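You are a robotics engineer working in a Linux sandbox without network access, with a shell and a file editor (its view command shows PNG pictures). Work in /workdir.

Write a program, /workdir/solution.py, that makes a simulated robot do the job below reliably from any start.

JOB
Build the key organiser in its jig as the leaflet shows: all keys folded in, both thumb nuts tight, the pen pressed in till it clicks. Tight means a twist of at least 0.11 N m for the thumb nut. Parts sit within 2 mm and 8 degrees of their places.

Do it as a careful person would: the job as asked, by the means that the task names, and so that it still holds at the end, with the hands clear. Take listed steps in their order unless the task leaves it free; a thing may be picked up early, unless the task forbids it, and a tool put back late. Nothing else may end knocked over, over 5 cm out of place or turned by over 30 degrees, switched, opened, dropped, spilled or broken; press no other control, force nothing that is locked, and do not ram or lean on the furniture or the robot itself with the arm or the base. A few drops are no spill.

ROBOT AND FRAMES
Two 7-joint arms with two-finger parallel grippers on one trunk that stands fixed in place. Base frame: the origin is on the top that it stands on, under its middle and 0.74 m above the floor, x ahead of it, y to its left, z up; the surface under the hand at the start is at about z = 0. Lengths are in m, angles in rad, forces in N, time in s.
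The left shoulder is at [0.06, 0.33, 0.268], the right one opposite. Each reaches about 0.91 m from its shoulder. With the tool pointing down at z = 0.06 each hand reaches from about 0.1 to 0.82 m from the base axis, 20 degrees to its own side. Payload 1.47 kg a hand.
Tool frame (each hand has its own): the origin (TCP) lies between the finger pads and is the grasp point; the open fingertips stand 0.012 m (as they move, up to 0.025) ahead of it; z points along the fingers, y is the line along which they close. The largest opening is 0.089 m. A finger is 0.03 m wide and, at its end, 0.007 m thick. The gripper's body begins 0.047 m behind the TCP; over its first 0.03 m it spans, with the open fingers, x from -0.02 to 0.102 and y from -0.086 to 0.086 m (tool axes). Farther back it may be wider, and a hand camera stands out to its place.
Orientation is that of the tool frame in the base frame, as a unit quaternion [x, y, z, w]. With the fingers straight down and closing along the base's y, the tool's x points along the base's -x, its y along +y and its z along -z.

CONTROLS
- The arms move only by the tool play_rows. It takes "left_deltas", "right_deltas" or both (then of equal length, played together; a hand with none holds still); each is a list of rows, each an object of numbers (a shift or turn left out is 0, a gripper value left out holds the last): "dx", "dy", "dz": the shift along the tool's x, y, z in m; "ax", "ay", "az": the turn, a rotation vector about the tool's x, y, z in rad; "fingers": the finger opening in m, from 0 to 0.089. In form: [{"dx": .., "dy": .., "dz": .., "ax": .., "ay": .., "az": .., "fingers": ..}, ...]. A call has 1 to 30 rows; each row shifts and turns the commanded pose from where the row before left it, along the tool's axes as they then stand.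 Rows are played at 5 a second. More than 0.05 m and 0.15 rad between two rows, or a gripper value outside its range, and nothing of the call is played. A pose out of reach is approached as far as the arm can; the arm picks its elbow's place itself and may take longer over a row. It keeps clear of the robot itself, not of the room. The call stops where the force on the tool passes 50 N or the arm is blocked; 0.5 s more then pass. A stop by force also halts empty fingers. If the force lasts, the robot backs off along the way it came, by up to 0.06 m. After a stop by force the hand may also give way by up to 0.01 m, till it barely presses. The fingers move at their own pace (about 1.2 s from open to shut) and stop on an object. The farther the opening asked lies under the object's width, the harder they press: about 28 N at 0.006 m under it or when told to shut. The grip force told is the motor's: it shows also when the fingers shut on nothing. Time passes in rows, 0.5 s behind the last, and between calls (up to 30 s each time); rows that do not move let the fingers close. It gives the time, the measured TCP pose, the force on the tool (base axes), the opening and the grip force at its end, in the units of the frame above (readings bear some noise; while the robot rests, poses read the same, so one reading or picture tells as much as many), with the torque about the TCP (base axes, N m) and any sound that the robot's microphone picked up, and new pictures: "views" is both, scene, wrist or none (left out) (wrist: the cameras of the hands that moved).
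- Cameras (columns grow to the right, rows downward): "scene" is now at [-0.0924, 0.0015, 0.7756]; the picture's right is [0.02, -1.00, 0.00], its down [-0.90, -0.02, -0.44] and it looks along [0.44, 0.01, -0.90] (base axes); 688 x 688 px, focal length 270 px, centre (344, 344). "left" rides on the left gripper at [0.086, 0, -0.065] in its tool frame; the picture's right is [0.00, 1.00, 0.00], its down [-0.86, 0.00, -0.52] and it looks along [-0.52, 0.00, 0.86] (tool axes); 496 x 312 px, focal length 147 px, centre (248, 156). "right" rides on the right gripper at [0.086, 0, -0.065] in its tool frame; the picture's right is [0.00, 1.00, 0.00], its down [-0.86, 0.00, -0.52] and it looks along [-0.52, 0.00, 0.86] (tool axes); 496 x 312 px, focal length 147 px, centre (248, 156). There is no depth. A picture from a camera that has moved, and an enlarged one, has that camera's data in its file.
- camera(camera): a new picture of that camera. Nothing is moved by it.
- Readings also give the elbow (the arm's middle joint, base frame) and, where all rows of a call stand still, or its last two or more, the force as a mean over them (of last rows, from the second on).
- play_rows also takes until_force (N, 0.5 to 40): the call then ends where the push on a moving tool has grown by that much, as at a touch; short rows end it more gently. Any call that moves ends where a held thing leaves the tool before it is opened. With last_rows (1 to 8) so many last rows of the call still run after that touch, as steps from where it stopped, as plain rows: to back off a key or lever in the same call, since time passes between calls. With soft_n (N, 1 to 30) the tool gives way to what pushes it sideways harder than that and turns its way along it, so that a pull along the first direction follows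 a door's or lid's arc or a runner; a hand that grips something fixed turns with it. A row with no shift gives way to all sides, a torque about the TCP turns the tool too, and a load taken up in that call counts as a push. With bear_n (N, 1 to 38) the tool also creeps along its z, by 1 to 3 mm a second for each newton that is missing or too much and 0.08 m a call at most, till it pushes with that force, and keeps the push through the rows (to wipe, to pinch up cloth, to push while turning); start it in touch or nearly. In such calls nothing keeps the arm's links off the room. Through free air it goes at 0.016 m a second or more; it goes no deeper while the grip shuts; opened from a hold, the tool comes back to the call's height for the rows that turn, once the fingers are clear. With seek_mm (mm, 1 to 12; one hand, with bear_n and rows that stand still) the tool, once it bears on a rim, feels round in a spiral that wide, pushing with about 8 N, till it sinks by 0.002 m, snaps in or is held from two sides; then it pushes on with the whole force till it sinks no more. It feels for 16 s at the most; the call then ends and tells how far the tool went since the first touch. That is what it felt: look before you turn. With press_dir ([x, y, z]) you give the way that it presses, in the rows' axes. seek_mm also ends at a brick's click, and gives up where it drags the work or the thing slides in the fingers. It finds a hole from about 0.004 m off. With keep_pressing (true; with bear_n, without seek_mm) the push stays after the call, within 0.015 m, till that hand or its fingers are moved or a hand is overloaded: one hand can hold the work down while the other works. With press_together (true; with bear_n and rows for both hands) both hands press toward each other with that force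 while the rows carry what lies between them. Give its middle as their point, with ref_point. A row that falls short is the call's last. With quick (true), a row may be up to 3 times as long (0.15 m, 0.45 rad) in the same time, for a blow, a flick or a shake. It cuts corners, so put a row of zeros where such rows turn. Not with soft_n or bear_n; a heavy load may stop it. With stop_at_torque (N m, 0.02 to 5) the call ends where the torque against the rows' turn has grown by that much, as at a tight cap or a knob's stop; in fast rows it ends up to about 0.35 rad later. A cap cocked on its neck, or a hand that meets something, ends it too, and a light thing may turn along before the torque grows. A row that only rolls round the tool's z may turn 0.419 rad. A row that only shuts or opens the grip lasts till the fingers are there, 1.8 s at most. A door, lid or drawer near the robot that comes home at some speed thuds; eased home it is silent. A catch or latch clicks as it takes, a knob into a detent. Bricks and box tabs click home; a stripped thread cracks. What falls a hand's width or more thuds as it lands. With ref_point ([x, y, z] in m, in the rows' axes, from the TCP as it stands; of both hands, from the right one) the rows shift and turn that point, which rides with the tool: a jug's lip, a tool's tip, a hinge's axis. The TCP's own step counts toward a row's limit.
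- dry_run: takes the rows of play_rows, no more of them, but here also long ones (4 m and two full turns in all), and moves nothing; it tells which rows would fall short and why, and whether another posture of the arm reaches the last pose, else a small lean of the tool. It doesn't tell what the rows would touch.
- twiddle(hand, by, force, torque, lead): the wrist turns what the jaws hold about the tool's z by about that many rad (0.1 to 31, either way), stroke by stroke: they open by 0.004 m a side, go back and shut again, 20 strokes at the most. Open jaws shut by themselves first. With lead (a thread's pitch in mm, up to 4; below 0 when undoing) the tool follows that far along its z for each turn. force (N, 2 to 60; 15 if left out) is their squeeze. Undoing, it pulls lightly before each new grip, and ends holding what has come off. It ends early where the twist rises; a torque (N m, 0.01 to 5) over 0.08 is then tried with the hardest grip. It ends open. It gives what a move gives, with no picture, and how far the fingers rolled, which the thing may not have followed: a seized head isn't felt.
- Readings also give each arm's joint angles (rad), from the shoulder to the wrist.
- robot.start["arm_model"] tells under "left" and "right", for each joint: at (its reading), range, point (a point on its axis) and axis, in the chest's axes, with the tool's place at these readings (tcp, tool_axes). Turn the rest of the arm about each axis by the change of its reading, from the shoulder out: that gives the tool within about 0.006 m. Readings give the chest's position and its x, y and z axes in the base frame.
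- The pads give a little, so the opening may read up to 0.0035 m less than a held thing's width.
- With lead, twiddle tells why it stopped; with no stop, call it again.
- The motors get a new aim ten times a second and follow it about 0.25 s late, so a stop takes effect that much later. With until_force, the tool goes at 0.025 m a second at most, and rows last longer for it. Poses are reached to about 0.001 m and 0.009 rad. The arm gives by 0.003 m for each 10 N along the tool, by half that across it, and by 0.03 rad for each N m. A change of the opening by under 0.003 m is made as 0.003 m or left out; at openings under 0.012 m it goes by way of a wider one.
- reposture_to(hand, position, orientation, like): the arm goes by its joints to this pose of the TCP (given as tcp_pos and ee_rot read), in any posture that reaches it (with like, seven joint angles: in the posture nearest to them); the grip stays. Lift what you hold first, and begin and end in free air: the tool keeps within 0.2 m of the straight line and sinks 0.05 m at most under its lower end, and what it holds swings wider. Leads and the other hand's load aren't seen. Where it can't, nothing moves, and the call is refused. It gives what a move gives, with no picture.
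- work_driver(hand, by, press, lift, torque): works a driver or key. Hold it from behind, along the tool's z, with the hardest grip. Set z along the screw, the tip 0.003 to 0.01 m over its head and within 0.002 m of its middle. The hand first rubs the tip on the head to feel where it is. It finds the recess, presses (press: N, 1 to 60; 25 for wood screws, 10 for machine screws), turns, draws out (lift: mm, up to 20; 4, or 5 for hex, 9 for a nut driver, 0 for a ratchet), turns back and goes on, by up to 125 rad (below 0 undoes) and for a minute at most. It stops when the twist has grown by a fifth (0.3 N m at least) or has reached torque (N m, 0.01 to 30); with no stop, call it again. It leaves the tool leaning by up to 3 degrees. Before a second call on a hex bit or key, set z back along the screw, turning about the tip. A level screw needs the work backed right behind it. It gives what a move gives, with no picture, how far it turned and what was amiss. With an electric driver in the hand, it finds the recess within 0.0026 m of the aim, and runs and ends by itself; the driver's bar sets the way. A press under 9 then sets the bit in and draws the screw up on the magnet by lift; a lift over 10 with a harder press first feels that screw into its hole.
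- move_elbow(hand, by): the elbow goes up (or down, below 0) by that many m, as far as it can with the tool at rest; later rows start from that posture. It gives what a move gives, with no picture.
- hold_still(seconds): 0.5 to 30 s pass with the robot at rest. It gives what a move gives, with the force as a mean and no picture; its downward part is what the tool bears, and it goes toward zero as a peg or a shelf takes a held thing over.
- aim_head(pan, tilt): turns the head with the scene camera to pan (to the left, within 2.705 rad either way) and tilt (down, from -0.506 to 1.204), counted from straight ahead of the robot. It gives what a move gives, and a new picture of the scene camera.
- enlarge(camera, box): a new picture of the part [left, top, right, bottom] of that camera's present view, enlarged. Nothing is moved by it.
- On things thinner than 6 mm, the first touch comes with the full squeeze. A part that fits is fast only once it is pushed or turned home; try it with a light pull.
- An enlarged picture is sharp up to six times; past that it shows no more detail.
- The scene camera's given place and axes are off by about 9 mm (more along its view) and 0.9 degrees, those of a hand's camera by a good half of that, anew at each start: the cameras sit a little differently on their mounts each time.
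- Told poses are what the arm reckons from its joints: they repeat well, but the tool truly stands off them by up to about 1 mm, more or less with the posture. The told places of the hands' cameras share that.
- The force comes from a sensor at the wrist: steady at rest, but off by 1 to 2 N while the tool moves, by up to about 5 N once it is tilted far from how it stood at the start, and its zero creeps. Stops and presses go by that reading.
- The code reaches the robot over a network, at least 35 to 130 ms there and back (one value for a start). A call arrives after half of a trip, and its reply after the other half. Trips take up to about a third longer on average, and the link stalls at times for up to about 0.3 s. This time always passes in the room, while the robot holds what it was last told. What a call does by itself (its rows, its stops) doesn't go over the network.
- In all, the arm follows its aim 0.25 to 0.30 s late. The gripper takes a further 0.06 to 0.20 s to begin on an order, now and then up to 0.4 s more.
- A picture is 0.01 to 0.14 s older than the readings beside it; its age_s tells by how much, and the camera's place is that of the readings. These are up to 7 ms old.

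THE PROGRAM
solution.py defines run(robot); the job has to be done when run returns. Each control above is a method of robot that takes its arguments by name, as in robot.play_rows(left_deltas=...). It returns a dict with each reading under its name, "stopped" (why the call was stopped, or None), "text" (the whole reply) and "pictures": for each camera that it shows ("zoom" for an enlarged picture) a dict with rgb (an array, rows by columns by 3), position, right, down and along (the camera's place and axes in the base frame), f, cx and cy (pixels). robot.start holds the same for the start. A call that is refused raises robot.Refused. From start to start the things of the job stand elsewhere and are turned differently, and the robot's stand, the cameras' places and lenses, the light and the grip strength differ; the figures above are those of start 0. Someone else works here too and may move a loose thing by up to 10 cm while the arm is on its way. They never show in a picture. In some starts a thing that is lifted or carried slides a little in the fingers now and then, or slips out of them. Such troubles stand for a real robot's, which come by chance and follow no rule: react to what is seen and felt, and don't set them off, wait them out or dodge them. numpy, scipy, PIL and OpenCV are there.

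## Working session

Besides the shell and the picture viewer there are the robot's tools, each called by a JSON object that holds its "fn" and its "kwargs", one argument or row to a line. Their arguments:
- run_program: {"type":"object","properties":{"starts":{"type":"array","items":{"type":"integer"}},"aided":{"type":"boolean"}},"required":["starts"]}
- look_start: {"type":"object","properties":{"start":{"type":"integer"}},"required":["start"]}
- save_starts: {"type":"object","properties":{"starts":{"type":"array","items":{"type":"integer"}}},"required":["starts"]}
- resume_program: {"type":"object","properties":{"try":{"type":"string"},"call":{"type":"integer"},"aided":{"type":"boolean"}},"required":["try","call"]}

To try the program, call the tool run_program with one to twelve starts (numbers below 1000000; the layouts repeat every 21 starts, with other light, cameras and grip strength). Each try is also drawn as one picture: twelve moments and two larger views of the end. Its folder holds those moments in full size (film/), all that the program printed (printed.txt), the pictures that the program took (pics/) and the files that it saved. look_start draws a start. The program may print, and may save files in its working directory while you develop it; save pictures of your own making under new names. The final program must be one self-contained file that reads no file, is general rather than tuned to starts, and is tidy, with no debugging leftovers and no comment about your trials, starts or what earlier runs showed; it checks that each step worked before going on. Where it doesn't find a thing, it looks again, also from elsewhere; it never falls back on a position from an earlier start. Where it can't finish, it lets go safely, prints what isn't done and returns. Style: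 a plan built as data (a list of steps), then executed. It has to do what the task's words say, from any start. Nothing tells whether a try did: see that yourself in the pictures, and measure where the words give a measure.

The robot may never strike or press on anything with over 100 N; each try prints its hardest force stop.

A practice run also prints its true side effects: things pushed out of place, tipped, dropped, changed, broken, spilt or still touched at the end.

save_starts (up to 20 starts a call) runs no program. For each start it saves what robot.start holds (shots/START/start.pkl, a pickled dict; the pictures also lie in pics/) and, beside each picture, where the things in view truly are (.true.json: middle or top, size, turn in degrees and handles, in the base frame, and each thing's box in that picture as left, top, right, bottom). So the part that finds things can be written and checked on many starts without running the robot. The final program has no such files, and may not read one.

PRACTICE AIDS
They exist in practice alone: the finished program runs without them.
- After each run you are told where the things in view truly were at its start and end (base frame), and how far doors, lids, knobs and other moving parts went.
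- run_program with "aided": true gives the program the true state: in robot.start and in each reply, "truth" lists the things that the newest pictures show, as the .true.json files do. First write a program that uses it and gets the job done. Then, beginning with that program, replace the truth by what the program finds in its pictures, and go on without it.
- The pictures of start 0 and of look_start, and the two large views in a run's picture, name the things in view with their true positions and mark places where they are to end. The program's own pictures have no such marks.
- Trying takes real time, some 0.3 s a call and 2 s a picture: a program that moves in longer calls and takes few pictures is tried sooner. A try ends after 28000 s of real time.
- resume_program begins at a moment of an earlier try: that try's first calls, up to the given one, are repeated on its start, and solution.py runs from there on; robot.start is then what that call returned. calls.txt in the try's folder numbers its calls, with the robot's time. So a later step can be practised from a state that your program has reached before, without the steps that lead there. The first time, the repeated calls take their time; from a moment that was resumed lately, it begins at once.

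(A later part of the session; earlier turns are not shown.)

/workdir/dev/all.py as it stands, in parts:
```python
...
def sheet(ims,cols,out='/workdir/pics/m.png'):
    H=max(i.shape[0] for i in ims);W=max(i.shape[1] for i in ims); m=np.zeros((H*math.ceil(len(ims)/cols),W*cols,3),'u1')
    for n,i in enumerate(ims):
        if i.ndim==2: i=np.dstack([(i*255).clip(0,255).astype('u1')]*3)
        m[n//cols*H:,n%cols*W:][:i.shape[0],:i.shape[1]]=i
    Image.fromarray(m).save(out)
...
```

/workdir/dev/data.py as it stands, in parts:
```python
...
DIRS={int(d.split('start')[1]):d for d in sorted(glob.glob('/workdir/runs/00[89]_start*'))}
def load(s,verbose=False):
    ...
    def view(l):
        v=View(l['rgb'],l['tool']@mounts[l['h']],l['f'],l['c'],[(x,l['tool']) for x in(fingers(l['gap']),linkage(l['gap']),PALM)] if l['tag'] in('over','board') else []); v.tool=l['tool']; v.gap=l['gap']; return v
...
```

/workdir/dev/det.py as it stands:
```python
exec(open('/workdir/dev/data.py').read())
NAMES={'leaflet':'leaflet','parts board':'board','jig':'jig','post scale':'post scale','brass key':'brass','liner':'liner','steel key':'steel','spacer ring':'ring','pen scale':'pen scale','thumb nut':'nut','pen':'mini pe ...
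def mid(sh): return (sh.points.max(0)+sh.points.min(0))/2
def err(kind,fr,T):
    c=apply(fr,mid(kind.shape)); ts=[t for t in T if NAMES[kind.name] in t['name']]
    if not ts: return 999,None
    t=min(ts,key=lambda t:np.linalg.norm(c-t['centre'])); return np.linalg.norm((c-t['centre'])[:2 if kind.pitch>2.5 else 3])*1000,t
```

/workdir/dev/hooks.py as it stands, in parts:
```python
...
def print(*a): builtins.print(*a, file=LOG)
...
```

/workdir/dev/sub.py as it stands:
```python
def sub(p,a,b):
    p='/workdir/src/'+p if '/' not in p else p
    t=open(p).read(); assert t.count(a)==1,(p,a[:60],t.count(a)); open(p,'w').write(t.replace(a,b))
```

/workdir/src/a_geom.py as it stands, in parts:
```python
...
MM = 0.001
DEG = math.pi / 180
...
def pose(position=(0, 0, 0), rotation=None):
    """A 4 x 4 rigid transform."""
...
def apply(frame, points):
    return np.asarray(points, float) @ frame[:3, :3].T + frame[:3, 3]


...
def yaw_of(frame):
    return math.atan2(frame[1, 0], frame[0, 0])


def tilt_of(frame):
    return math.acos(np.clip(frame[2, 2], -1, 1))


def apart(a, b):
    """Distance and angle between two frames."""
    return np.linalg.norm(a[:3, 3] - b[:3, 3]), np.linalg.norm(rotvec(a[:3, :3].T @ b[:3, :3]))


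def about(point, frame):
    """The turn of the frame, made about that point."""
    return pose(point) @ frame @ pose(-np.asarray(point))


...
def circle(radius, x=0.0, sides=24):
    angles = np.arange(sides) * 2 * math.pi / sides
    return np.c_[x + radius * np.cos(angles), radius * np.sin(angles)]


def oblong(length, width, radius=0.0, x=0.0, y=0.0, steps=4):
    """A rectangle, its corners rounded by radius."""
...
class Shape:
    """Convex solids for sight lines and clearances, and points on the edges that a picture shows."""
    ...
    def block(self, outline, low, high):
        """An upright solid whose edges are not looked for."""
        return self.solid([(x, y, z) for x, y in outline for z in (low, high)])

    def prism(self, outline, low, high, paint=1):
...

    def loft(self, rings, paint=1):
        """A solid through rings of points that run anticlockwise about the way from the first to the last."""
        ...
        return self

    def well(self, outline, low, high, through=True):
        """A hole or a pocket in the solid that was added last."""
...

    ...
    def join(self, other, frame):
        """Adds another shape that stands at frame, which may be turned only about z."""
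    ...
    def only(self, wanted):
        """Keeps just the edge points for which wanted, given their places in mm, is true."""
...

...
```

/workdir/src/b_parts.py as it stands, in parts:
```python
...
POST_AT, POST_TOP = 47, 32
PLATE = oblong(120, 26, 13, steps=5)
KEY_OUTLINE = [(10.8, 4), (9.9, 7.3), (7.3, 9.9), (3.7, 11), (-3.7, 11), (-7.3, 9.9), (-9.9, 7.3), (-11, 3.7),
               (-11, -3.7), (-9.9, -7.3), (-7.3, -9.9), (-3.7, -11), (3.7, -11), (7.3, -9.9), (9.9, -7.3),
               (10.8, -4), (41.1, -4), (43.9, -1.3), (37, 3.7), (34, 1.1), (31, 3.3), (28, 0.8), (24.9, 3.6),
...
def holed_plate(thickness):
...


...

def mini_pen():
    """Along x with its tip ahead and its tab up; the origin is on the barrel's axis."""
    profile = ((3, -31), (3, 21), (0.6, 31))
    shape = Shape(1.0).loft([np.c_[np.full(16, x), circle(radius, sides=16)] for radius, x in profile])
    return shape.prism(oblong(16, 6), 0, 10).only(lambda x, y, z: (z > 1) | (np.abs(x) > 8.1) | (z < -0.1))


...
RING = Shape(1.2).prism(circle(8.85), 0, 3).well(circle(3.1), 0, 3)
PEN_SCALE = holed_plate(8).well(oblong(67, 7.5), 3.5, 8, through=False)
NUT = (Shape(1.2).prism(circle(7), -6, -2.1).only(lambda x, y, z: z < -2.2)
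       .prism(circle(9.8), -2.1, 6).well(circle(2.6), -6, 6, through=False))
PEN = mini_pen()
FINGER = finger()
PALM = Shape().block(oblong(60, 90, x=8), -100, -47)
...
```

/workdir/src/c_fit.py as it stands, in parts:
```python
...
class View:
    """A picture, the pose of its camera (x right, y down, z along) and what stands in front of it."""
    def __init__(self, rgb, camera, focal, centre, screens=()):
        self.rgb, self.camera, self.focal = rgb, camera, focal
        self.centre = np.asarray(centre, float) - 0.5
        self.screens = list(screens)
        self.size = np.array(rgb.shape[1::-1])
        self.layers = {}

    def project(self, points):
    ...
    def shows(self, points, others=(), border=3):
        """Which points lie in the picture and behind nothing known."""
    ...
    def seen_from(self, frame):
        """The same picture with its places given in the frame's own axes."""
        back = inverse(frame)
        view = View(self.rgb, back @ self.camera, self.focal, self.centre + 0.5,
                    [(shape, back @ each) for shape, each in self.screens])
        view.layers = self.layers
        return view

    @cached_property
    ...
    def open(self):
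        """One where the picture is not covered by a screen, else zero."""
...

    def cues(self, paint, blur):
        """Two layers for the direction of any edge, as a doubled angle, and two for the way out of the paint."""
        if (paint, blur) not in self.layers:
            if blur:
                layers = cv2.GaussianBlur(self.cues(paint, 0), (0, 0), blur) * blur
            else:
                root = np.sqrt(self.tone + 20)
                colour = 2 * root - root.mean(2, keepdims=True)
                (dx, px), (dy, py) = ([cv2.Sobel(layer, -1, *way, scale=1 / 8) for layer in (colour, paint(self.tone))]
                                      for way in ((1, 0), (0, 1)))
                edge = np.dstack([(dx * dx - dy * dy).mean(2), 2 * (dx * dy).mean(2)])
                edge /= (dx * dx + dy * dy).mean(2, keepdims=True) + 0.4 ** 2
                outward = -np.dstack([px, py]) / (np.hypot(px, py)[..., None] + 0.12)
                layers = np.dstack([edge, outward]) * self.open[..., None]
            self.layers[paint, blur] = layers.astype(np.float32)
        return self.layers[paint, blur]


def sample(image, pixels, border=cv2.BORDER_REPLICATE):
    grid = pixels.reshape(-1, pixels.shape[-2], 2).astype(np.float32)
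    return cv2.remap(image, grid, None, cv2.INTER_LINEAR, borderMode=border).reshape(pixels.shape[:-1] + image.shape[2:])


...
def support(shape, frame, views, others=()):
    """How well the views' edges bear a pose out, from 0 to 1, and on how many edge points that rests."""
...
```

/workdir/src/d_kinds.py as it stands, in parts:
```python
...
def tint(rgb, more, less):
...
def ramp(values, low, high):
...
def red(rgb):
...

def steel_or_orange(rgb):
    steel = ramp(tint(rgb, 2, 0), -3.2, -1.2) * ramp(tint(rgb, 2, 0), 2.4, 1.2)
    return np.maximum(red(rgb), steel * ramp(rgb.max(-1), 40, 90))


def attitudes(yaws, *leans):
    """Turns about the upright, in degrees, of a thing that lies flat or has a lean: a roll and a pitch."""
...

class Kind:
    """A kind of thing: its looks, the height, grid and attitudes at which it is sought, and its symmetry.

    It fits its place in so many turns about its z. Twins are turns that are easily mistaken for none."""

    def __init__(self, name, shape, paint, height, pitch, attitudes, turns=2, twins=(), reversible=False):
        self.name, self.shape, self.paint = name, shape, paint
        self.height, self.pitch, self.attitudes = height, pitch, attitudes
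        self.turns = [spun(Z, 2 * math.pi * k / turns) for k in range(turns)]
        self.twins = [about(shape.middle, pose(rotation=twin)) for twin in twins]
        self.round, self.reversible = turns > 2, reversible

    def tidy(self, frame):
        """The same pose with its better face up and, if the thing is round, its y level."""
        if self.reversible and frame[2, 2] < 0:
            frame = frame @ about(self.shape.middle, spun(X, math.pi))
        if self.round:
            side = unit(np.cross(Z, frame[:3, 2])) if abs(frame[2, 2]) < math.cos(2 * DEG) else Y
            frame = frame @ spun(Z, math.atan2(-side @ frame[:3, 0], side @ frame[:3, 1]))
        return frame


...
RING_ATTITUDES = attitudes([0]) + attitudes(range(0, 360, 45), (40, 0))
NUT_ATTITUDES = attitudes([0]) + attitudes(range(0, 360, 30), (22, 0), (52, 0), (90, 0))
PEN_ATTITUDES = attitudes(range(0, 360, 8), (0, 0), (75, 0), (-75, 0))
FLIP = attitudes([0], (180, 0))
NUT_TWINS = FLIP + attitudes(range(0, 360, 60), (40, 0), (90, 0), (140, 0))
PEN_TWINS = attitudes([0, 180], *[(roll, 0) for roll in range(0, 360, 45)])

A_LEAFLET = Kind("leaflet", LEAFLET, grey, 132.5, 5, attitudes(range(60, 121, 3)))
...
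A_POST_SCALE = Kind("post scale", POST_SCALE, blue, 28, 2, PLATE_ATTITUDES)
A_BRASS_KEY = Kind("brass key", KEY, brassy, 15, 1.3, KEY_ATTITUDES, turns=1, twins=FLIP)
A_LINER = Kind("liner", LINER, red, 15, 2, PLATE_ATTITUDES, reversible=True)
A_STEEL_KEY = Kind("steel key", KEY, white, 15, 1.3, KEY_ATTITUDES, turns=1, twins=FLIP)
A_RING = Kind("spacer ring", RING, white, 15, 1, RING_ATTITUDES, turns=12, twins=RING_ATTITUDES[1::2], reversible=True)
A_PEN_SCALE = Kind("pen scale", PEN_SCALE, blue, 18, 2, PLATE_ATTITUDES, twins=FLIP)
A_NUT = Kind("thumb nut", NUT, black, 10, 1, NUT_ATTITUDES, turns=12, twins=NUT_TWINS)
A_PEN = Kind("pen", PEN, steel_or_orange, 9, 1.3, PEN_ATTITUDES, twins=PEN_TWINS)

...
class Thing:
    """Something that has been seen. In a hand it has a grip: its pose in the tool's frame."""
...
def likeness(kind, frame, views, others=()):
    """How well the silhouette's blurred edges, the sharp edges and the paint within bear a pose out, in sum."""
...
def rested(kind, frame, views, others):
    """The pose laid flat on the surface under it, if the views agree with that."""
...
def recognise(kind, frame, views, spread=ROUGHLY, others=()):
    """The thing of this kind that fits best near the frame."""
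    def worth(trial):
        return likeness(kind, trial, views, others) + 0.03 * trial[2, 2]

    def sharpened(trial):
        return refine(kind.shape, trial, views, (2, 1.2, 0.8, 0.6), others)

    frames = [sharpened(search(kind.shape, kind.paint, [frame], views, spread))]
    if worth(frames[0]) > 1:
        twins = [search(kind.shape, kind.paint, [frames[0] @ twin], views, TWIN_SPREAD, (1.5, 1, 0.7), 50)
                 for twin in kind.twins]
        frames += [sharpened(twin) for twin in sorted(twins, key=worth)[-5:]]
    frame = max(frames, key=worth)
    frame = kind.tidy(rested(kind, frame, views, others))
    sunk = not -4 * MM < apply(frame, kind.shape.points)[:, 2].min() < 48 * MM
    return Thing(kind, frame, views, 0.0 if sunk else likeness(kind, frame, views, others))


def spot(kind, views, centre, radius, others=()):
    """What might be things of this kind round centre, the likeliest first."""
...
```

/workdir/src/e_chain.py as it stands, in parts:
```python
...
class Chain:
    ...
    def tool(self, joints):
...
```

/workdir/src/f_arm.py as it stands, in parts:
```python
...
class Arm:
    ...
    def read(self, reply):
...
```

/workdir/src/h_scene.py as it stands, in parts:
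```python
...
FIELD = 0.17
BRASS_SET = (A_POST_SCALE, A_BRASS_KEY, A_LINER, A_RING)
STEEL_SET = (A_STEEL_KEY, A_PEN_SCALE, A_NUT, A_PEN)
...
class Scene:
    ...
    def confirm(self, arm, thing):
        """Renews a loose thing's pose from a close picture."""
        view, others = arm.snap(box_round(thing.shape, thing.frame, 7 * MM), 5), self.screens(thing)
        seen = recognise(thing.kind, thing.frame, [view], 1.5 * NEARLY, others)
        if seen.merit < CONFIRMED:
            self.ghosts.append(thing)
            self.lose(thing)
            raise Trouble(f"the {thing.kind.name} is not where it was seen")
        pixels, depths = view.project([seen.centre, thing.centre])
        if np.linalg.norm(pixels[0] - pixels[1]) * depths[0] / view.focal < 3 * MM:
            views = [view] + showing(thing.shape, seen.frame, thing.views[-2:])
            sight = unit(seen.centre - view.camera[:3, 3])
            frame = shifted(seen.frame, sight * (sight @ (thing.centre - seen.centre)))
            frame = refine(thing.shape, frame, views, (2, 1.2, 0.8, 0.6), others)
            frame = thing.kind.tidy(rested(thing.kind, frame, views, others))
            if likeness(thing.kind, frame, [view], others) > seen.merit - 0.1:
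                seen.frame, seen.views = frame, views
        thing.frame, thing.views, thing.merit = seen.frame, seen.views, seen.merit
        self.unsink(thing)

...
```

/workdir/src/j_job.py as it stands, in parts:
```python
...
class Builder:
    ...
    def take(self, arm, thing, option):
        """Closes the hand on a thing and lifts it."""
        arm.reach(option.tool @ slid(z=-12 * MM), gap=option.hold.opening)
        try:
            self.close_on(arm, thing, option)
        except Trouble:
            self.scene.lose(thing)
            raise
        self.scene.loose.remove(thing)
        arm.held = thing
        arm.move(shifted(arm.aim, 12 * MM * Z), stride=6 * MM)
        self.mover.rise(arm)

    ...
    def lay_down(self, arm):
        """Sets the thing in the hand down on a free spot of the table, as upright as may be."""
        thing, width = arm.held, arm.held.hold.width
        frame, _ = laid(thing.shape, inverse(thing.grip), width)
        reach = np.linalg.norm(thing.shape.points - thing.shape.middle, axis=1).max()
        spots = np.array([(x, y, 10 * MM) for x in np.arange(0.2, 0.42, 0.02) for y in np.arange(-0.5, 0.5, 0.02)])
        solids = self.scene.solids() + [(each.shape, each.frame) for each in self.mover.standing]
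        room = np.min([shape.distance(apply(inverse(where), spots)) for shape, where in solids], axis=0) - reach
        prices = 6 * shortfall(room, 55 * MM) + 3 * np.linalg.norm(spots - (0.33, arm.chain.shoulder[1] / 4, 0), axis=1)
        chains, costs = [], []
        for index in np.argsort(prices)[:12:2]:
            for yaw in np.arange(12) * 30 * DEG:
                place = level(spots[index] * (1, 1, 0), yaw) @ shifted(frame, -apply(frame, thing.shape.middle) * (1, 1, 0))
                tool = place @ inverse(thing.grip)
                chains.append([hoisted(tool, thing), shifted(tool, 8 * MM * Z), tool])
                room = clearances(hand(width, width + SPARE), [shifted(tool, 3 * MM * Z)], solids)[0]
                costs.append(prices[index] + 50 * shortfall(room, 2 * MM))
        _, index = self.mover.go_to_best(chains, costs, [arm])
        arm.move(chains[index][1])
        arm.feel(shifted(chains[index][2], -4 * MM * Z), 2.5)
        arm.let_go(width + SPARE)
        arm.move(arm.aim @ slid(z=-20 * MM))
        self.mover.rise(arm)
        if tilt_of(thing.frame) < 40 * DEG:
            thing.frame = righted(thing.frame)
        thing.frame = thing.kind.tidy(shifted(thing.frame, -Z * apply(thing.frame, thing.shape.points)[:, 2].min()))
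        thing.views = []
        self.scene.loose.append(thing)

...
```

View /workdir/pics/m.png

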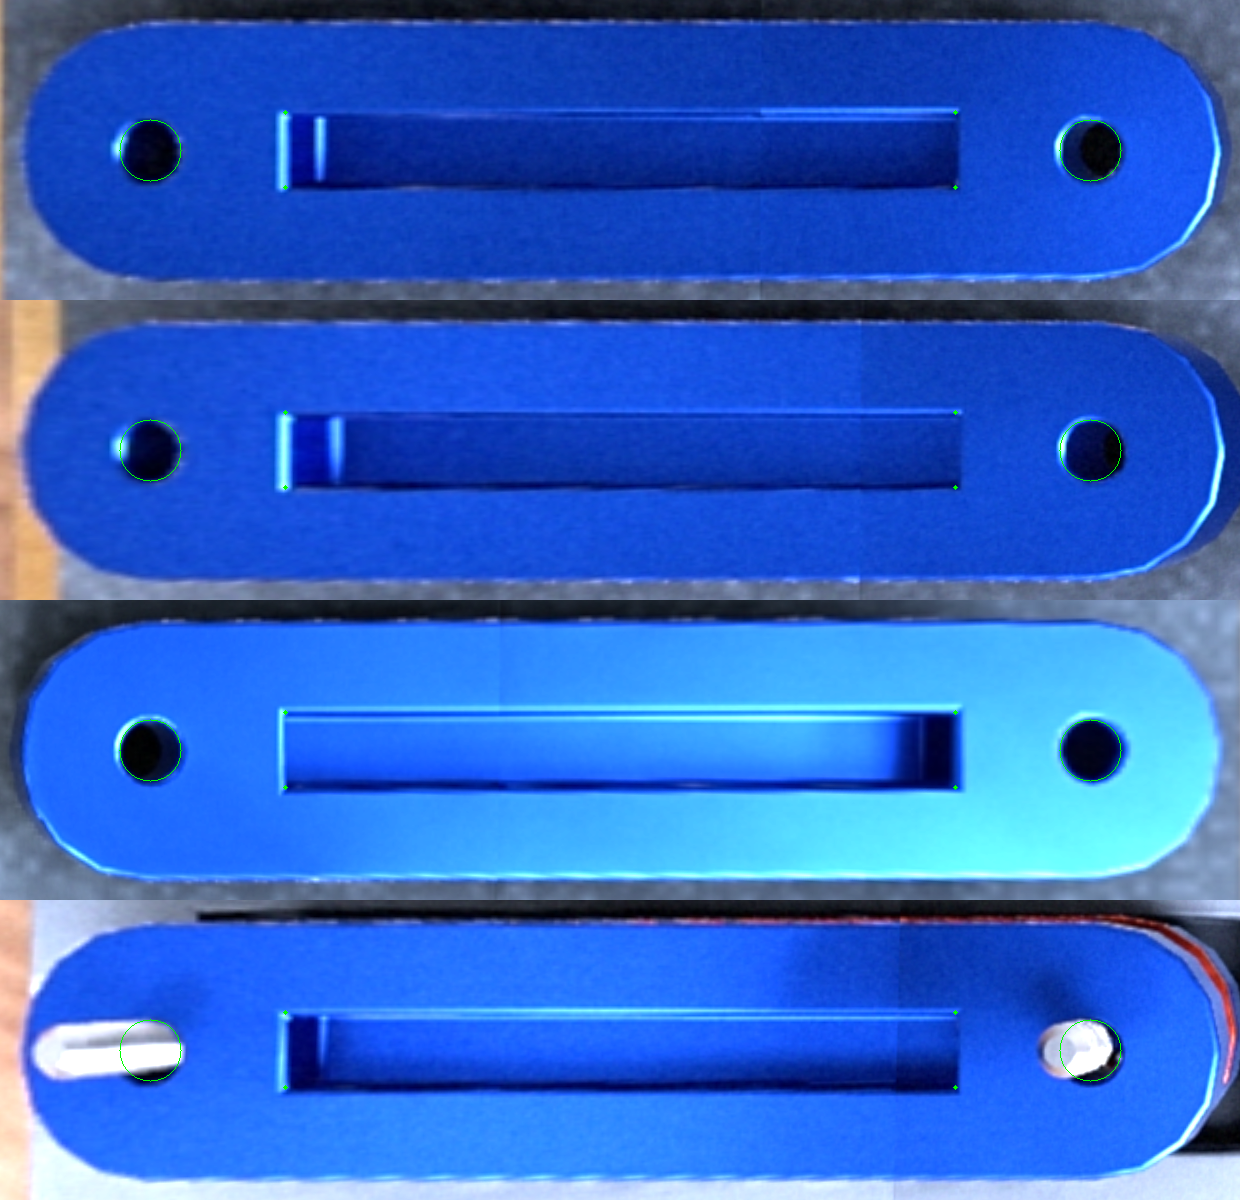

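```bash
cd /workdir; export OMP_NUM_THREADS=1; cat > /tmp/e.py <<'E'
exec(open('/workdir/dev/sub.py').read())
sub('b_parts.py','''    profile = ((3, -31), (3, 21), (0.6, 31))
    shape = Shape(1.0).loft([np.c_[np.full(16, x), circle(radius, sides=16)] for radius, x in profile])
    return shape.prism(oblong(16, 6), 0, 10).only(lambda x, y, z: (z > 1) | (np.abs(x) > 8.1) | (z < -0.1))
''','''    profile = ((3, -32.2), (3, 21.5), (0.4, 32.2))
    barrel = Shape(1.5).loft([np.c_[np.full(16, x), circle(radius, sides=16)] for radius, x in profile], paint=2)
    return barrel.join(Shape(0.7).prism(oblong(15.8, 6), 2.8, 10), np.eye(4))


def pen_scale():
    return holed_plate(8).well(oblong(67.4, 7.7), 3.5, 8, through=False)
''')
sub('b_parts.py','PEN_SCALE = holed_plate(8).well(oblong(67, 7.5), 3.5, 8, through=False)\n','PEN_SCALE = pen_scale()\nSLOT = pen_scale().only(lambda x, y, z: (np.abs(x) < 35) & (np.abs(y) < 5) & (z > 7))\n')
sub('d_kinds.py','''def steel_or_orange(rgb):
    steel = ramp(tint(rgb, 2, 0), -3.2, -1.2) * ramp(tint(rgb, 2, 0), 2.4, 1.2)
    return np.maximum(red(rgb), steel * ramp(rgb.max(-1), 40, 90))
''','''def orange(rgb):
    return ramp(tint(rgb, 0, 1), 3.4, 5.2)
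''')
sub('d_kinds.py','PEN, steel_or_orange,','PEN, orange,')
sub('d_kinds.py','''    It fits its place in so many turns about its z. Twins are turns that are easily mistaken for none."""

    def __init__(self, name, shape, paint, height, pitch, attitudes, turns=2, twins=(), reversible=False):
        self.name, self.shape, self.paint = name, shape, paint
''','''    It fits its place in so many turns about its z. Twins are turns that are easily mistaken for none,
    and a hallmark is a set of faint edges that tell them apart."""

    def __init__(self, name, shape, paint, height, pitch, attitudes, turns=2, twins=(), reversible=False, hallmark=None):
        self.name, self.shape, self.paint, self.hallmark = name, shape, paint, hallmark
''')
sub('d_kinds.py','PLATE_ATTITUDES, twins=FLIP)','PLATE_ATTITUDES, twins=FLIP, hallmark=SLOT)')
sub('d_kinds.py','''        return likeness(kind, trial, views, others) + 0.03 * trial[2, 2]
''','''        marked = support(kind.hallmark, trial, views, others)[0] if kind.hallmark else 0
        return likeness(kind, trial, views, others) + marked + 0.03 * trial[2, 2]
''')
# memory
sub('c_fit.py','''        self.size = np.array(rgb.shape[1::-1])
        self.layers = {}
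''','''        self.size = np.array(rgb.shape[1::-1])
''')
sub('c_fit.py','''        view = View(self.rgb, back @ self.camera, self.focal, self.centre + 0.5,
                    [(shape, back @ each) for shape, each in self.screens])
        view.layers = self.layers
        return view
''','''        return View(self.rgb, back @ self.camera, self.focal, self.centre + 0.5,
                    [(shape, back @ each) for shape, each in self.screens])
''')
t=open('/workdir/src/c_fit.py').read()
a=t.index('    def cues(self'); b=t.index('def sample(')
t=t[:a]+'''    @lru_cache(maxsize=20)
    def cues(self, paint, blur):
        """Two layers for the direction of any edge, as a doubled angle, and two for the way out of the paint."""
        if blur:
            return cv2.GaussianBlur(self.cues(paint, 0), (0, 0), blur) * np.float32(blur)
        root = np.sqrt(self.tone + 20)
        colour = 2 * root - root.mean(2, keepdims=True)
        (dx, px), (dy, py) = ([cv2.Sobel(layer, -1, *way, scale=1 / 8) for layer in (colour, paint(self.tone))]
                              for way in ((1, 0), (0, 1)))
        edge = np.dstack([(dx * dx - dy * dy).mean(2), 2 * (dx * dy).mean(2)])
        edge /= (dx * dx + dy * dy).mean(2, keepdims=True) + 0.4 ** 2
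        outward = -np.dstack([px, py]) / (np.hypot(px, py)[..., None] + 0.12)
        return (np.dstack([edge, outward]) * self.open[..., None]).astype(np.float32)


'''+t[b:]
open('/workdir/src/c_fit.py','w').write(t)
sub('j_job.py','''        self.scene.loose.remove(thing)
        arm.held = thing
''','''        self.scene.loose.remove(thing)
        arm.held, thing.views = thing, []
''')
sub('j_job.py','''        thing.views = []
        self.scene.loose.append(thing)''','''        self.scene.loose.append(thing)''')
sub('h_scene.py','self.ghosts.append(thing)','self.ghosts.append(Thing(thing.kind, thing.frame))')
E
python3 /tmp/e.py; cat > dev/t_pen.py <<'E'
exec(open('/workdir/dev/det.py').read())
K={k.name:k for k in BRASS_SET+STEEL_SET}[sys.argv[1]]
for s in (list(map(int,sys.argv[2:])) or sorted(DIRS)):
    O,B,T=load(s); t=[t for t in T if NAMES[K.name] in t['name']][0]
    pair=min((B[:2],B[2:]),key=lambda p:np.linalg.norm((p[0].tool[:2,3]+p[1].tool[:2,3])/2-t['centre'][:2]))
    c=(pair[0].tool[:3,3]+pair[1].tool[:3,3])/2; t0=time.time()
    R=spot(K,pair,c,FIELD)
    print(s,'true',t['tilt'],t['yaw'],t['centre'][2],[(round(r.merit,2),((r.centre-t['centre'])*1000).round(1).tolist(),round(tilt_of(r.frame)/DEG),round(yaw_of(r.frame)/DEG),*([round(support(SLOT,r.frame,pair)[0],2)] if K.hallmark else [])) for r in R[:2]],round(time.time()-t0,1))
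E
python3 dev/t_pen.py pen & python3 dev/t_pen.py "pen scale" > /tmp/ps.txt; wait; cat /tmp/ps.txt
```

```text
0 true 0 -90.0 0.015 [(np.float64(2.07), [0.6, -1.2, -1.7], 0, -90), (np.float64(0.6), [-12.9, -84.0, -8.7], 15, 0)] 3.5
2 true 90 -111.0 0.011 [(np.float64(2.35), [0.7, -1.1, 1.2], 90, -111), (np.float64(0.58), [56.3, 131.8, -0.0], 15, 179)] 2.2
6 true 90 -98.0 0.011 [(np.float64(2.16), [-0.1, -1.5, 1.0], 78, -97), (np.float64(0.64), [-98.5, 22.9, 1.1], 21, 80)] 2.9
8 true 0 -121.0 0.015 [(np.float64(2.0), [-1.4, -1.6, 0.0], 0, -121), (0.0, [-117.6, -29.9, -16.5], 17, -29)] 2.8
9 true 49 179.0 0.006 [(np.float64(0.56), [-81.0, 91.4, 5.0], 90, -84), (np.float64(0.52), [-73.8, 80.1, 5.4], 90, 95)] 2.8
11 true 124 90.0 0.008 [(np.float64(1.94), [1.1, 3.2, -3.4], 131, 91), (0.0, [38.9, -184.7, -20.9], 18, 175)] 2.3
12 true 90 -59.0 0.011 [(np.float64(1.89), [0.6, -0.5, -2.9], 75, -59), (np.float64(0.58), [-98.0, -162.3, -3.7], 18, 176)] 2.5
13 true 90 46.0 0.011 [(np.float64(2.25), [0.4, 0.7, -0.1], 90, 47), (np.float64(0.66), [90.3, 138.3, -4.1], 12, 177)] 3.1
14 true 177 -37.0 0.007 [(np.float64(0.62), [-58.6, 182.1, -3.5], 12, 1), (np.float64(0.55), [-176.9, 15.0, -2.1], 15, 1)] 2.0
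16 true 90 100.0 0.011 [(np.float64(2.25), [-0.3, 0.7, -0.2], 90, 99), (np.float64(0.54), [64.2, 67.4, -0.5], 90, 87)] 2.2
17 true 0 -92.0 0.015 [(np.float64(1.91), [-0.8, -2.3, 0.7], 4, -92), (np.float64(0.58), [81.3, 28.2, -4.5], 5, 89)] 2.6
19 true 61 12.0 0.009 [(np.float64(1.92), [1.5, -1.2, 2.0], 62, 12), (np.float64(0.52), [-111.2, -170.4, 5.2], 17, 3)] 3.3Traceback (most recent call last):
  File "/workdir/dev/t_pen.py", line 7, in <module>
    R=spot(K,pair,c,FIELD)
  File "/workdir/src/d_kinds.py", line 182, in spot
    things.append(recognise(kind, frame, showing(kind.shape, frame, views) or views, others=others))
                  ~~~~~~~~~^^^^^^^^^^^^^^^^^^^^^^^^^^^^^^^^^^^^^^^^^^^^^^^^^^^^^^^^^^^^^^^^^^^^^^^^
  File "/workdir/src/d_kinds.py", line 165, in recognise
    if worth(frames[0]) > 1:
       ~~~~~^^^^^^^^^^^
  File "/workdir/src/d_kinds.py", line 158, in worth
    marked = support(kind.hallmark, trial, views, others)[0] if kind.hallmark else 0
             ~~~~~~~^^^^^^^^^^^^^^^^^^^^^^^^^^^^^^^^^^^^^
  File "/workdir/src/c_fit.py", line 182, in support
    found = uncrowded(trace(shape, frame, view, others), 2.5)
                      ~~~~~^^^^^^^^^^^^^^^^^^^^^^^^^^^^
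  File "/workdir/src/c_fit.py", line 92, in trace
    index, rim = shape.outline(apply(inverse(frame), eye))
                 ~~~~~~~~~~~~~^^^^^^^^^^^^^^^^^^^^^^^^^^^^
  File "/workdir/src/a_geom.py", line 248, in outline
    if through and (leave[deep] @ planes[:, :3].T + planes[:, 3]).max(1).min() < 1e-6:
                   ~~~~~~~~~~~~~~~~~~~~~~~~~~~~~~~~~~~~~~~~~~~~~~~~~~~~~~~~~^^
    return umr_minimum(a, axis, None, out, keepdims, initial, where)
ValueError: zero-size array to reduction operation minimum which has no identity
```

```bash
cd /workdir; export OMP_NUM_THREADS=1; cat > /tmp/e.py <<'E'
exec(open('/workdir/dev/sub.py').read())
sub('b_parts.py','''

def pen_scale():
    return holed_plate(8).well(oblong(67.4, 7.7), 3.5, 8, through=False)
''','')
sub('b_parts.py','''PEN_SCALE = pen_scale()
SLOT = pen_scale().only(lambda x, y, z: (np.abs(x) < 35) & (np.abs(y) < 5) & (z > 7))
''','''PEN_SCALE = holed_plate(8).well(SLOT_OUTLINE, 3.5, 8, through=False)
SLOT = Shape().block(PLATE, 0, 8).well(SLOT_OUTLINE, 3.5, 8, through=False).only(lambda x, y, z: z > 7)
''')
sub('b_parts.py','PLATE = oblong(120, 26, 13, steps=5)\n','PLATE = oblong(120, 26, 13, steps=5)\nSLOT_OUTLINE = oblong(67.4, 7.7)\n')
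sub('d_kinds.py','PEN_ATTITUDES = attitudes(range(0, 360, 8), (0, 0), (75, 0), (-75, 0))','PEN_ATTITUDES = attitudes(range(0, 180, 8), *[(roll, 0) for roll in range(0, 360, 45)])')
E
python3 /tmp/e.py; python3 dev/t_pen.py pen | sed 's/np.float64//g' & python3 dev/t_pen.py "pen scale" | sed 's/np.float64//g' > /tmp/ps.txt; wait; cat /tmp/ps.txt
cat > /tmp/a.py <<'E'
exec(open('/workdir/dev/det.py').read())
ims=[]
for s in (9,14,11,19):
    O,B,T=load(s); t=[t for t in T if 'mini pen' in t['name']][0]; print(t)
    for v in B:
        p,d=v.project(np.array(t['centre']))
        if (p>0).all() and (p<v.size).all(): 
            im=cv2.getRectSubPix(v.rgb,(120,120),tuple(map(float,p))); ims.append(cv2.resize(im,None,fx=2.5,fy=2.5,interpolation=cv2.INTER_CUBIC))
sheet(ims,5)
E
python3 /tmp/a.py
```

```text
0 true 0 -90.0 0.015 [((2.07), [0.6, -1.2, -1.7], 0, -90), ((0.52), [-86.2, -84.2, -9.9], 156, -4)] 2.7
2 true 90 -111.0 0.011 [((2.42), [0.7, -1.1, 1.2], 99, -111), ((0.65), [60.9, 132.1, -4.5], 180, 0)] 2.6
6 true 90 -98.0 0.011 [((2.1), [-0.1, -1.2, 0.4], 90, -98), ((0.59), [-96.3, 25.1, 5.6], 138, 97)] 2.3
8 true 0 -121.0 0.015 [((2.0), [-1.4, -1.6, 0.0], 0, -121), ((0.8), [47.7, 65.2, -10.3], 164, 147)] 2.5
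9 true 49 179.0 0.006 [((0.58), [-29.1, 7.2, -0.0], 153, 9), ((0.4), [-77.0, 85.3, 10.6], 159, 93)] 2.6
11 true 124 90.0 0.008 [(0.0, [25.4, -184.0, -21.9], 162, 175), (0.0, [6.1, -182.4, -20.8], 162, 175)] 2.1
12 true 90 -59.0 0.011 [((1.93), [0.6, -0.4, -0.8], 96, 119), ((0.71), [48.2, -2.3, -6.2], 166, -3)] 2.8
13 true 90 46.0 0.011 [((2.2), [0.8, 0.9, 0.2], 67, -134), ((0.47), [78.3, -25.5, -4.8], 163, -4)] 2.4
14 true 177 -37.0 0.007 [(0.0, [-82.0, 15.5, -4.2], 160, -1), (0.0, [-65.0, 15.7, -4.9], 163, 1)] 2.2
16 true 90 100.0 0.011 [((2.25), [-0.3, 0.8, -0.2], 90, 99), ((0.53), [113.6, -12.5, -6.6], 164, -4)] 2.4
17 true 0 -92.0 0.015 [((1.91), [-0.8, -2.3, 0.7], 4, -92), ((1.88), [-1.1, -2.3, -0.0], 0, 86)] 3.1
19 true 61 12.0 0.009 [((1.93), [1.5, -1.2, 1.9], 62, 12), ((0.54), [-85.8, -172.9, -2.3], 157, -1)] 2.9
0 true 0 -90.0 0.02 [((2.4), [0.4, -0.2, -0.2], 180, 90, (0.0)), ((2.39), [0.3, -0.2, -0.4], 0, 90, (0.78))] 2.9
2 true 0 -90.0 0.02 [((2.32), [0.9, -0.5, -0.3], 0, 90, (0.74)), ((1.21), [0.6, 41.7, -0.2], 0, 90, (0.32))] 2.3
6 true 0 -99.0 0.02 [((2.33), [-0.3, 0.2, -0.8], 0, 82, (0.71)), ((0.3), [-159.7, 30.4, 5.0], 59, 73, (0.28))] 1.7
8 true 0 -121.0 0.02 [((2.41), [-1.2, 0.0, 1.5], 0, 59, (0.8)), ((0.39), [84.4, 116.3, 2.0], 128, 87, (0.84))] 2.0
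9 true 0 -84.0 0.02 [((2.43), [-0.7, -0.6, -0.2], 0, 96, (0.79)), ((0.41), [-45.5, -22.5, -9.3], 60, 96, (0.32))] 2.5
11 true 0 -94.0 0.02 [((2.26), [1.3, 1.6, -3.1], 0, 86, (0.73)), ((1.37), [-3.4, 4.6, 4.7], 15, 77, (0.45))] 2.3
12 true 0 -92.0 0.02 [((2.34), [0.3, -0.7, -2.8], 7, 88, (0.6)), ((0.42), [86.0, 89.3, -2.9], 74, 90, (0.09))] 2.2
13 true 0 -93.0 0.02 [((2.39), [0.0, 0.1, -0.6], 0, 87, (0.8)), ((1.33), [-4.6, 1.9, 7.7], 15, 78, (0.51))] 2.2
14 true 0 -89.0 0.02 [((2.36), [0.1, -0.4, 0.5], 0, 91, (0.8)), ((0.29), [-151.4, -6.1, -6.0], 90, 90, (0.28))] 2.3
16 true 0 -94.0 0.02 [((2.35), [-0.5, 0.2, -0.8], 0, 86, (0.82)), ((1.19), [-10.3, 4.3, 16.6], 22, 73, (0.47))] 2.1
17 true 0 -92.0 0.02 [((2.4), [-0.3, -0.7, 0.1], 0, 89, (0.8)), ((2.11), [-0.4, 0.4, 0.9], 152, 88, (0.0))] 1.9
19 true 0 -90.0 0.02 [((2.31), [-0.4, -0.4, 0.6], 0, 90, (0.67)), ((1.2), [-10.5, 2.6, 18.2], 21, 77, (0.37))] 2.1
{'name': 'mini pen', 'centre': [0.394, -0.299, 0.006], 'size': [0.062, 0.006, 0.013], 'yaw': 179.0, 'tilt': 49, 'foot_top_z': [-0.001, 0.012]}
{'name': 'mini pen', 'centre': [0.418, -0.359, 0.007], 'size': [0.062, 0.006, 0.013], 'yaw': -37.0, 'tilt': 177, 'foot_top_z': [-0.001, 0.015]}
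{'name': 'mini pen', 'centre': [0.281, -0.168, 0.008], 'size': [0.062, 0.006, 0.013], 'yaw': 90.0, 'tilt': 124, 'foot_top_z': [-0.005, 0.02]}
{'name': 'mini pen', 'centre': [0.42, -0.17, 0.009], 'size': [0.062, 0.006, 0.013], 'yaw': 12.0, 'tilt': 61, 'foot_top_z': [-0.001, 0.019]}
```

View /workdir/pics/m.png

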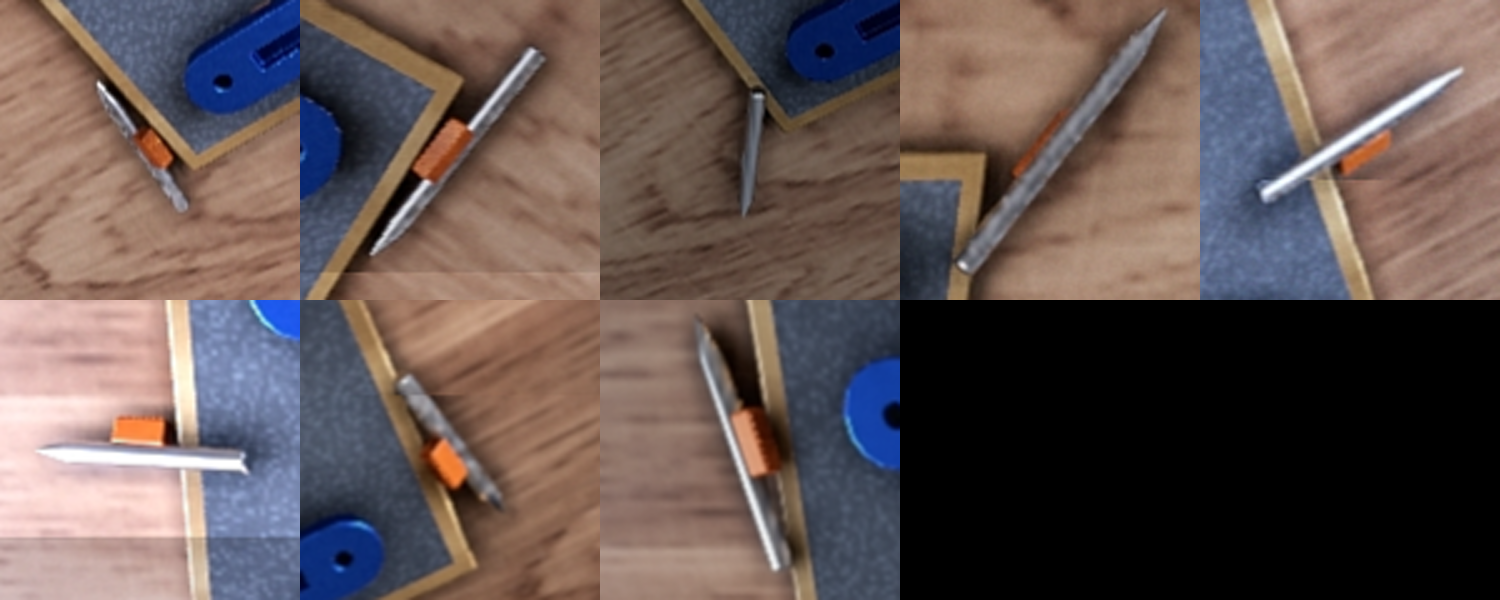

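```bash
cd /workdir; export OMP_NUM_THREADS=1; cat > /tmp/e.py <<'E'
exec(open('/workdir/dev/sub.py').read())
sub('b_parts.py','''def mini_pen():
    """Along x with its tip ahead and its tab up; the origin is on the barrel's axis."""
    profile = ((3, -32.2), (3, 21.5), (0.4, 32.2))
    barrel = Shape(1.5).loft([np.c_[np.full(16, x), circle(radius, sides=16)] for radius, x in profile], paint=2)
    return barrel.join(Shape(0.7).prism(oblong(15.8, 6), 2.8, 10), np.eye(4))
''','''def barrel():
    """The pen without its tab, along x with its tip ahead."""
    profile = ((3, -32.2), (3, 21.5), (0.4, 32.2))
    return Shape(1.2).loft([np.c_[np.full(16, x), circle(radius, sides=16)] for radius, x in profile])
''')
sub('b_parts.py','PEN = mini_pen()\n','''BARREL = barrel()
PEN = barrel().join(Shape(0.8).prism(oblong(15.8, 6), 2.8, 10), np.eye(4))
WITHIN_TAB = np.array(list(itertools.product((-6, -2, 2, 6), (-1.5, 1.5), (4.5, 6.5, 8.5)))) * MM
''')
sub('d_kinds.py','''def orange(rgb):
    return ramp(tint(rgb, 0, 1), 3.4, 5.2)
''','''def orange(rgb):
    return ramp(tint(rgb, 0, 1), 3.2, 5)


def steel_or_orange(rgb):
    steel = ramp(tint(rgb, 2, 0), -3.2, -1.2) * ramp(tint(rgb, 2, 0), 2.4, 1.2)
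    return np.maximum(red(rgb), steel * ramp(rgb.max(-1), 40, 90))


def slot_shows(frame, views, others):
    return support(SLOT, frame, views, others)[0]


def tab_shows(frame, views, others):
    """The share of the pen's tab that is seen to be orange, less the share that is seen not to be."""
    points = apply(frame, WITHIN_TAB)
    return np.mean([(2 * orange(sample(view.tone, view.project(points)[0])) - 1)
                    * view.shows(points, [(BARREL, frame), *others]) for view in views])
''')
sub('d_kinds.py','PEN, orange, 9, 1.3, PEN_ATTITUDES, twins=PEN_TWINS)','PEN, steel_or_orange, 9, 1.3, PEN_ATTITUDES, twins=PEN_TWINS, hallmark=tab_shows)')
sub('d_kinds.py','hallmark=SLOT','hallmark=slot_shows')
sub('d_kinds.py','''    It fits its place in so many turns about its z. Twins are turns that are easily mistaken for none,
    and a hallmark is a set of faint edges that tell them apart."""

    def __init__(self, name, shape, paint, height, pitch, attitudes, turns=2, twins=(), reversible=False, hallmark=None):
        self.name, self.shape, self.paint, self.hallmark = name, shape, paint, hallmark
''','''    It fits its place in so many turns about its z. Twins are moves that are easily mistaken for none,
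    and the hallmark rates a detail that tells them apart."""

    def __init__(self, name, shape, paint, height, pitch, attitudes, turns=2, twins=(), reversible=False, hallmark=None):
        self.name, self.shape, self.paint, self.twins, self.hallmark = name, shape, paint, twins, hallmark
''')
sub('d_kinds.py','''        self.twins = [about(shape.middle, pose(rotation=twin)) for twin in twins]
''','')
sub('d_kinds.py','''class Kind:''','''def turns_at(height, rotations):
    """The rotations made about a point on a thing's z, so many mm up."""
    return [about(height * MM * Z, pose(rotation=rotation)) for rotation in rotations]


class Kind:''')
sub('d_kinds.py','''NUT_TWINS = FLIP + attitudes(range(0, 360, 60), (40, 0), (90, 0), (140, 0))
PEN_TWINS = attitudes([0, 180], *[(roll, 0) for roll in range(0, 360, 45)])
''','''KEY_TWINS = turns_at(1.1, FLIP)
RING_TWINS = turns_at(1.5, RING_ATTITUDES[1::2])
NUT_TWINS = turns_at(0, FLIP + attitudes(range(0, 360, 60), (40, 0), (90, 0), (140, 0)))
PEN_TWINS = turns_at(0, attitudes([0, 180], *ANY_ROLL))
''')
sub('d_kinds.py','PEN_ATTITUDES = attitudes(range(0, 180, 8), *[(roll, 0) for roll in range(0, 360, 45)])','ANY_ROLL = [(roll, 0) for roll in range(0, 360, 45)]\nPEN_ATTITUDES = attitudes(range(0, 180, 8), *ANY_ROLL)')
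t=open('/workdir/src/d_kinds.py').read()
t=t.replace('turns=1, twins=FLIP','turns=1, twins=KEY_TWINS').replace('twins=RING_ATTITUDES[1::2]','twins=RING_TWINS').replace('PLATE_ATTITUDES, twins=FLIP','PLATE_ATTITUDES, twins=turns_at(4, FLIP)')
open('/workdir/src/d_kinds.py','w').write(t)
sub('d_kinds.py','''    def worth(trial):
        marked = support(kind.hallmark, trial, views, others)[0] if kind.hallmark else 0
        return likeness(kind, trial, views, others) + marked + 0.03 * trial[2, 2]
''','''    def merit(trial):
        return likeness(kind, trial, views, others) + (0.3 * kind.hallmark(trial, views, others) if kind.hallmark else 0)

    def worth(trial):
        return merit(trial) + 0.03 * trial[2, 2]
''')
sub('d_kinds.py','''    frame = max(frames, key=worth)
    frame = kind.tidy(rested(kind, frame, views, others))
''','''    frame = max(frames, key=worth)
    frame = max([frame] + [frame @ twin for twin in kind.twins], key=worth)
    frame = kind.tidy(rested(kind, frame, views, others))
''')
sub('d_kinds.py','0.0 if sunk else likeness(kind, frame, views, others))','0.0 if sunk else merit(frame))')
sub('/workdir/dev/t_pen.py','round(support(SLOT,r.frame,pair)[0],2)','round(K.hallmark(r.frame,pair,()),2)')
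E
python3 /tmp/e.py; python3 dev/t_pen.py pen | sed 's/np.float64//g' & python3 dev/t_pen.py "pen scale" | sed 's/np.float64//g' > /tmp/ps.txt; wait; cat /tmp/ps.txt
```

```text
0 true 0 -90.0 0.015 [((2.3), [0.6, -1.2, -1.8], 0, -90, np.float32(1.0)), ((1.37), [78.8, -16.8, -11.5], 145, -90, np.float32(-0.33))] 6.7
2 true 90 -111.0 0.011 [((2.45), [0.7, -1.1, 1.2], 90, -111, np.float32(1.0)), ((1.34), [116.5, 14.5, -6.8], 145, 90, np.float32(-0.33))] 4.7
6 true 90 -98.0 0.011 [((2.14), [-0.2, -1.2, 0.2], 90, -98, np.float32(0.93)), ((1.51), [25.2, 38.2, 0.6], 170, 81, np.float32(0.0))] 8.0
8 true 0 -121.0 0.015 [((2.23), [-1.4, -1.6, 0.0], 0, -121, np.float32(1.0)), ((1.69), [133.1, 52.0, 7.3], 139, 87, np.float32(-0.25))] 6.3
9 true 49 179.0 0.006 [((1.99), [-0.2, 2.9, 6.6], 155, 167, np.float32(0.63)), ((0.49), [-78.6, 85.4, 8.7], 160, 101, np.float32(-0.25))] 3.7
11 true 124 90.0 0.008 [((2.03), [1.1, 3.2, -3.4], 132, 91, np.float32(0.61)), (0.0, [-98.9, -172.3, -11.2], 157, 174, np.float32(0.0))] 3.5
12 true 90 -59.0 0.011 [((1.91), [0.2, -0.4, -1.6], 90, -60, np.float32(0.86)), ((1.36), [-2.9, -84.2, -0.4], 160, 93, np.float32(-0.33))] 5.4
13 true 90 46.0 0.011 [((2.18), [0.5, 0.6, -0.1], 90, 47, np.float32(1.0)), ((1.6), [44.3, 57.0, -5.5], 162, 88, np.float32(-0.33))] 6.8
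14 true 177 -37.0 0.007 [((1.95), [0.2, -0.4, 0.4], 180, -37, np.float32(-0.06)), (0.0, [-164.1, 15.7, -2.8], 27, 179, np.float32(-1.0))] 4.5
16 true 90 100.0 0.011 [((2.4), [-0.3, 0.7, -0.2], 90, 99, np.float32(1.0)), ((0.91), [141.7, 81.6, 0.3], 145, 95, np.float32(-0.33))] 4.7
17 true 0 -92.0 0.015 [((2.23), [-0.8, -2.3, 0.8], 4, -92, np.float32(0.96)), ((2.08), [108.7, 131.3, 28.1], 131, 113, np.float32(0.0))] 6.2
19 true 61 12.0 0.009 [((2.09), [1.5, -1.3, 2.1], 63, 12, np.float32(0.86)), ((1.49), [-23.7, -165.5, 0.8], 165, 1, np.float32(0.0))] 7.2
0 true 0 -90.0 0.02 [((2.62), [0.3, -0.2, -0.4], 0, 90, (0.78)), ((2.62), [0.3, -0.3, -0.2], 0, 90, (0.78))] 2.9
2 true 0 -90.0 0.02 [((2.54), [0.9, -0.5, -0.3], 0, 90, (0.74)), ((1.31), [-8.7, 3.4, 16.0], 21, 78, (0.38))] 2.6
6 true 0 -99.0 0.02 [((2.55), [-0.3, 0.2, -0.8], 0, 82, (0.71)), ((0.38), [-159.7, 30.4, 5.0], 59, 73, (0.28))] 2.0
8 true 0 -121.0 0.02 [((2.65), [-1.2, 0.0, 1.5], 0, 59, (0.8)), ((0.59), [82.4, 117.3, 4.1], 49, 89, (0.66))] 2.1
9 true 0 -84.0 0.02 [((2.67), [-0.7, -0.6, -0.2], 0, 96, (0.79)), ((0.51), [-45.5, -22.5, -9.3], 60, 96, (0.32))] 2.6
11 true 0 -94.0 0.02 [((2.48), [1.3, 1.6, -3.1], 0, 86, (0.73)), ((1.51), [-3.4, 4.6, 4.7], 15, 77, (0.45))] 3.1
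12 true 0 -92.0 0.02 [((2.52), [0.3, -0.7, -2.8], 7, 88, (0.6)), ((0.54), [-146.4, 10.4, 10.9], 54, 88, (0.49))] 3.2
13 true 0 -93.0 0.02 [((2.63), [0.0, 0.1, -0.6], 0, 87, (0.8)), ((1.48), [-4.6, 1.9, 7.7], 15, 78, (0.51))] 3.3
14 true 0 -89.0 0.02 [((2.6), [0.1, -0.4, 0.5], 0, 91, (0.8)), ((0.38), [-151.4, -6.1, -6.0], 90, 90, (0.28))] 2.4
16 true 0 -94.0 0.02 [((2.6), [-0.5, 0.2, -0.8], 0, 86, (0.82)), ((1.34), [-10.3, 4.3, 16.6], 22, 73, (0.47))] 2.8
17 true 0 -92.0 0.02 [((2.64), [-0.3, -0.7, 0.1], 0, 89, (0.8)), ((0.95), [-12.3, 0.9, 6.0], 8, 74, (0.2))] 3.5
19 true 0 -90.0 0.02 [((2.51), [-0.4, -0.4, 0.6], 0, 90, (0.67)), ((1.31), [-10.5, 2.6, 18.2], 21, 77, (0.37))] 3.7
```

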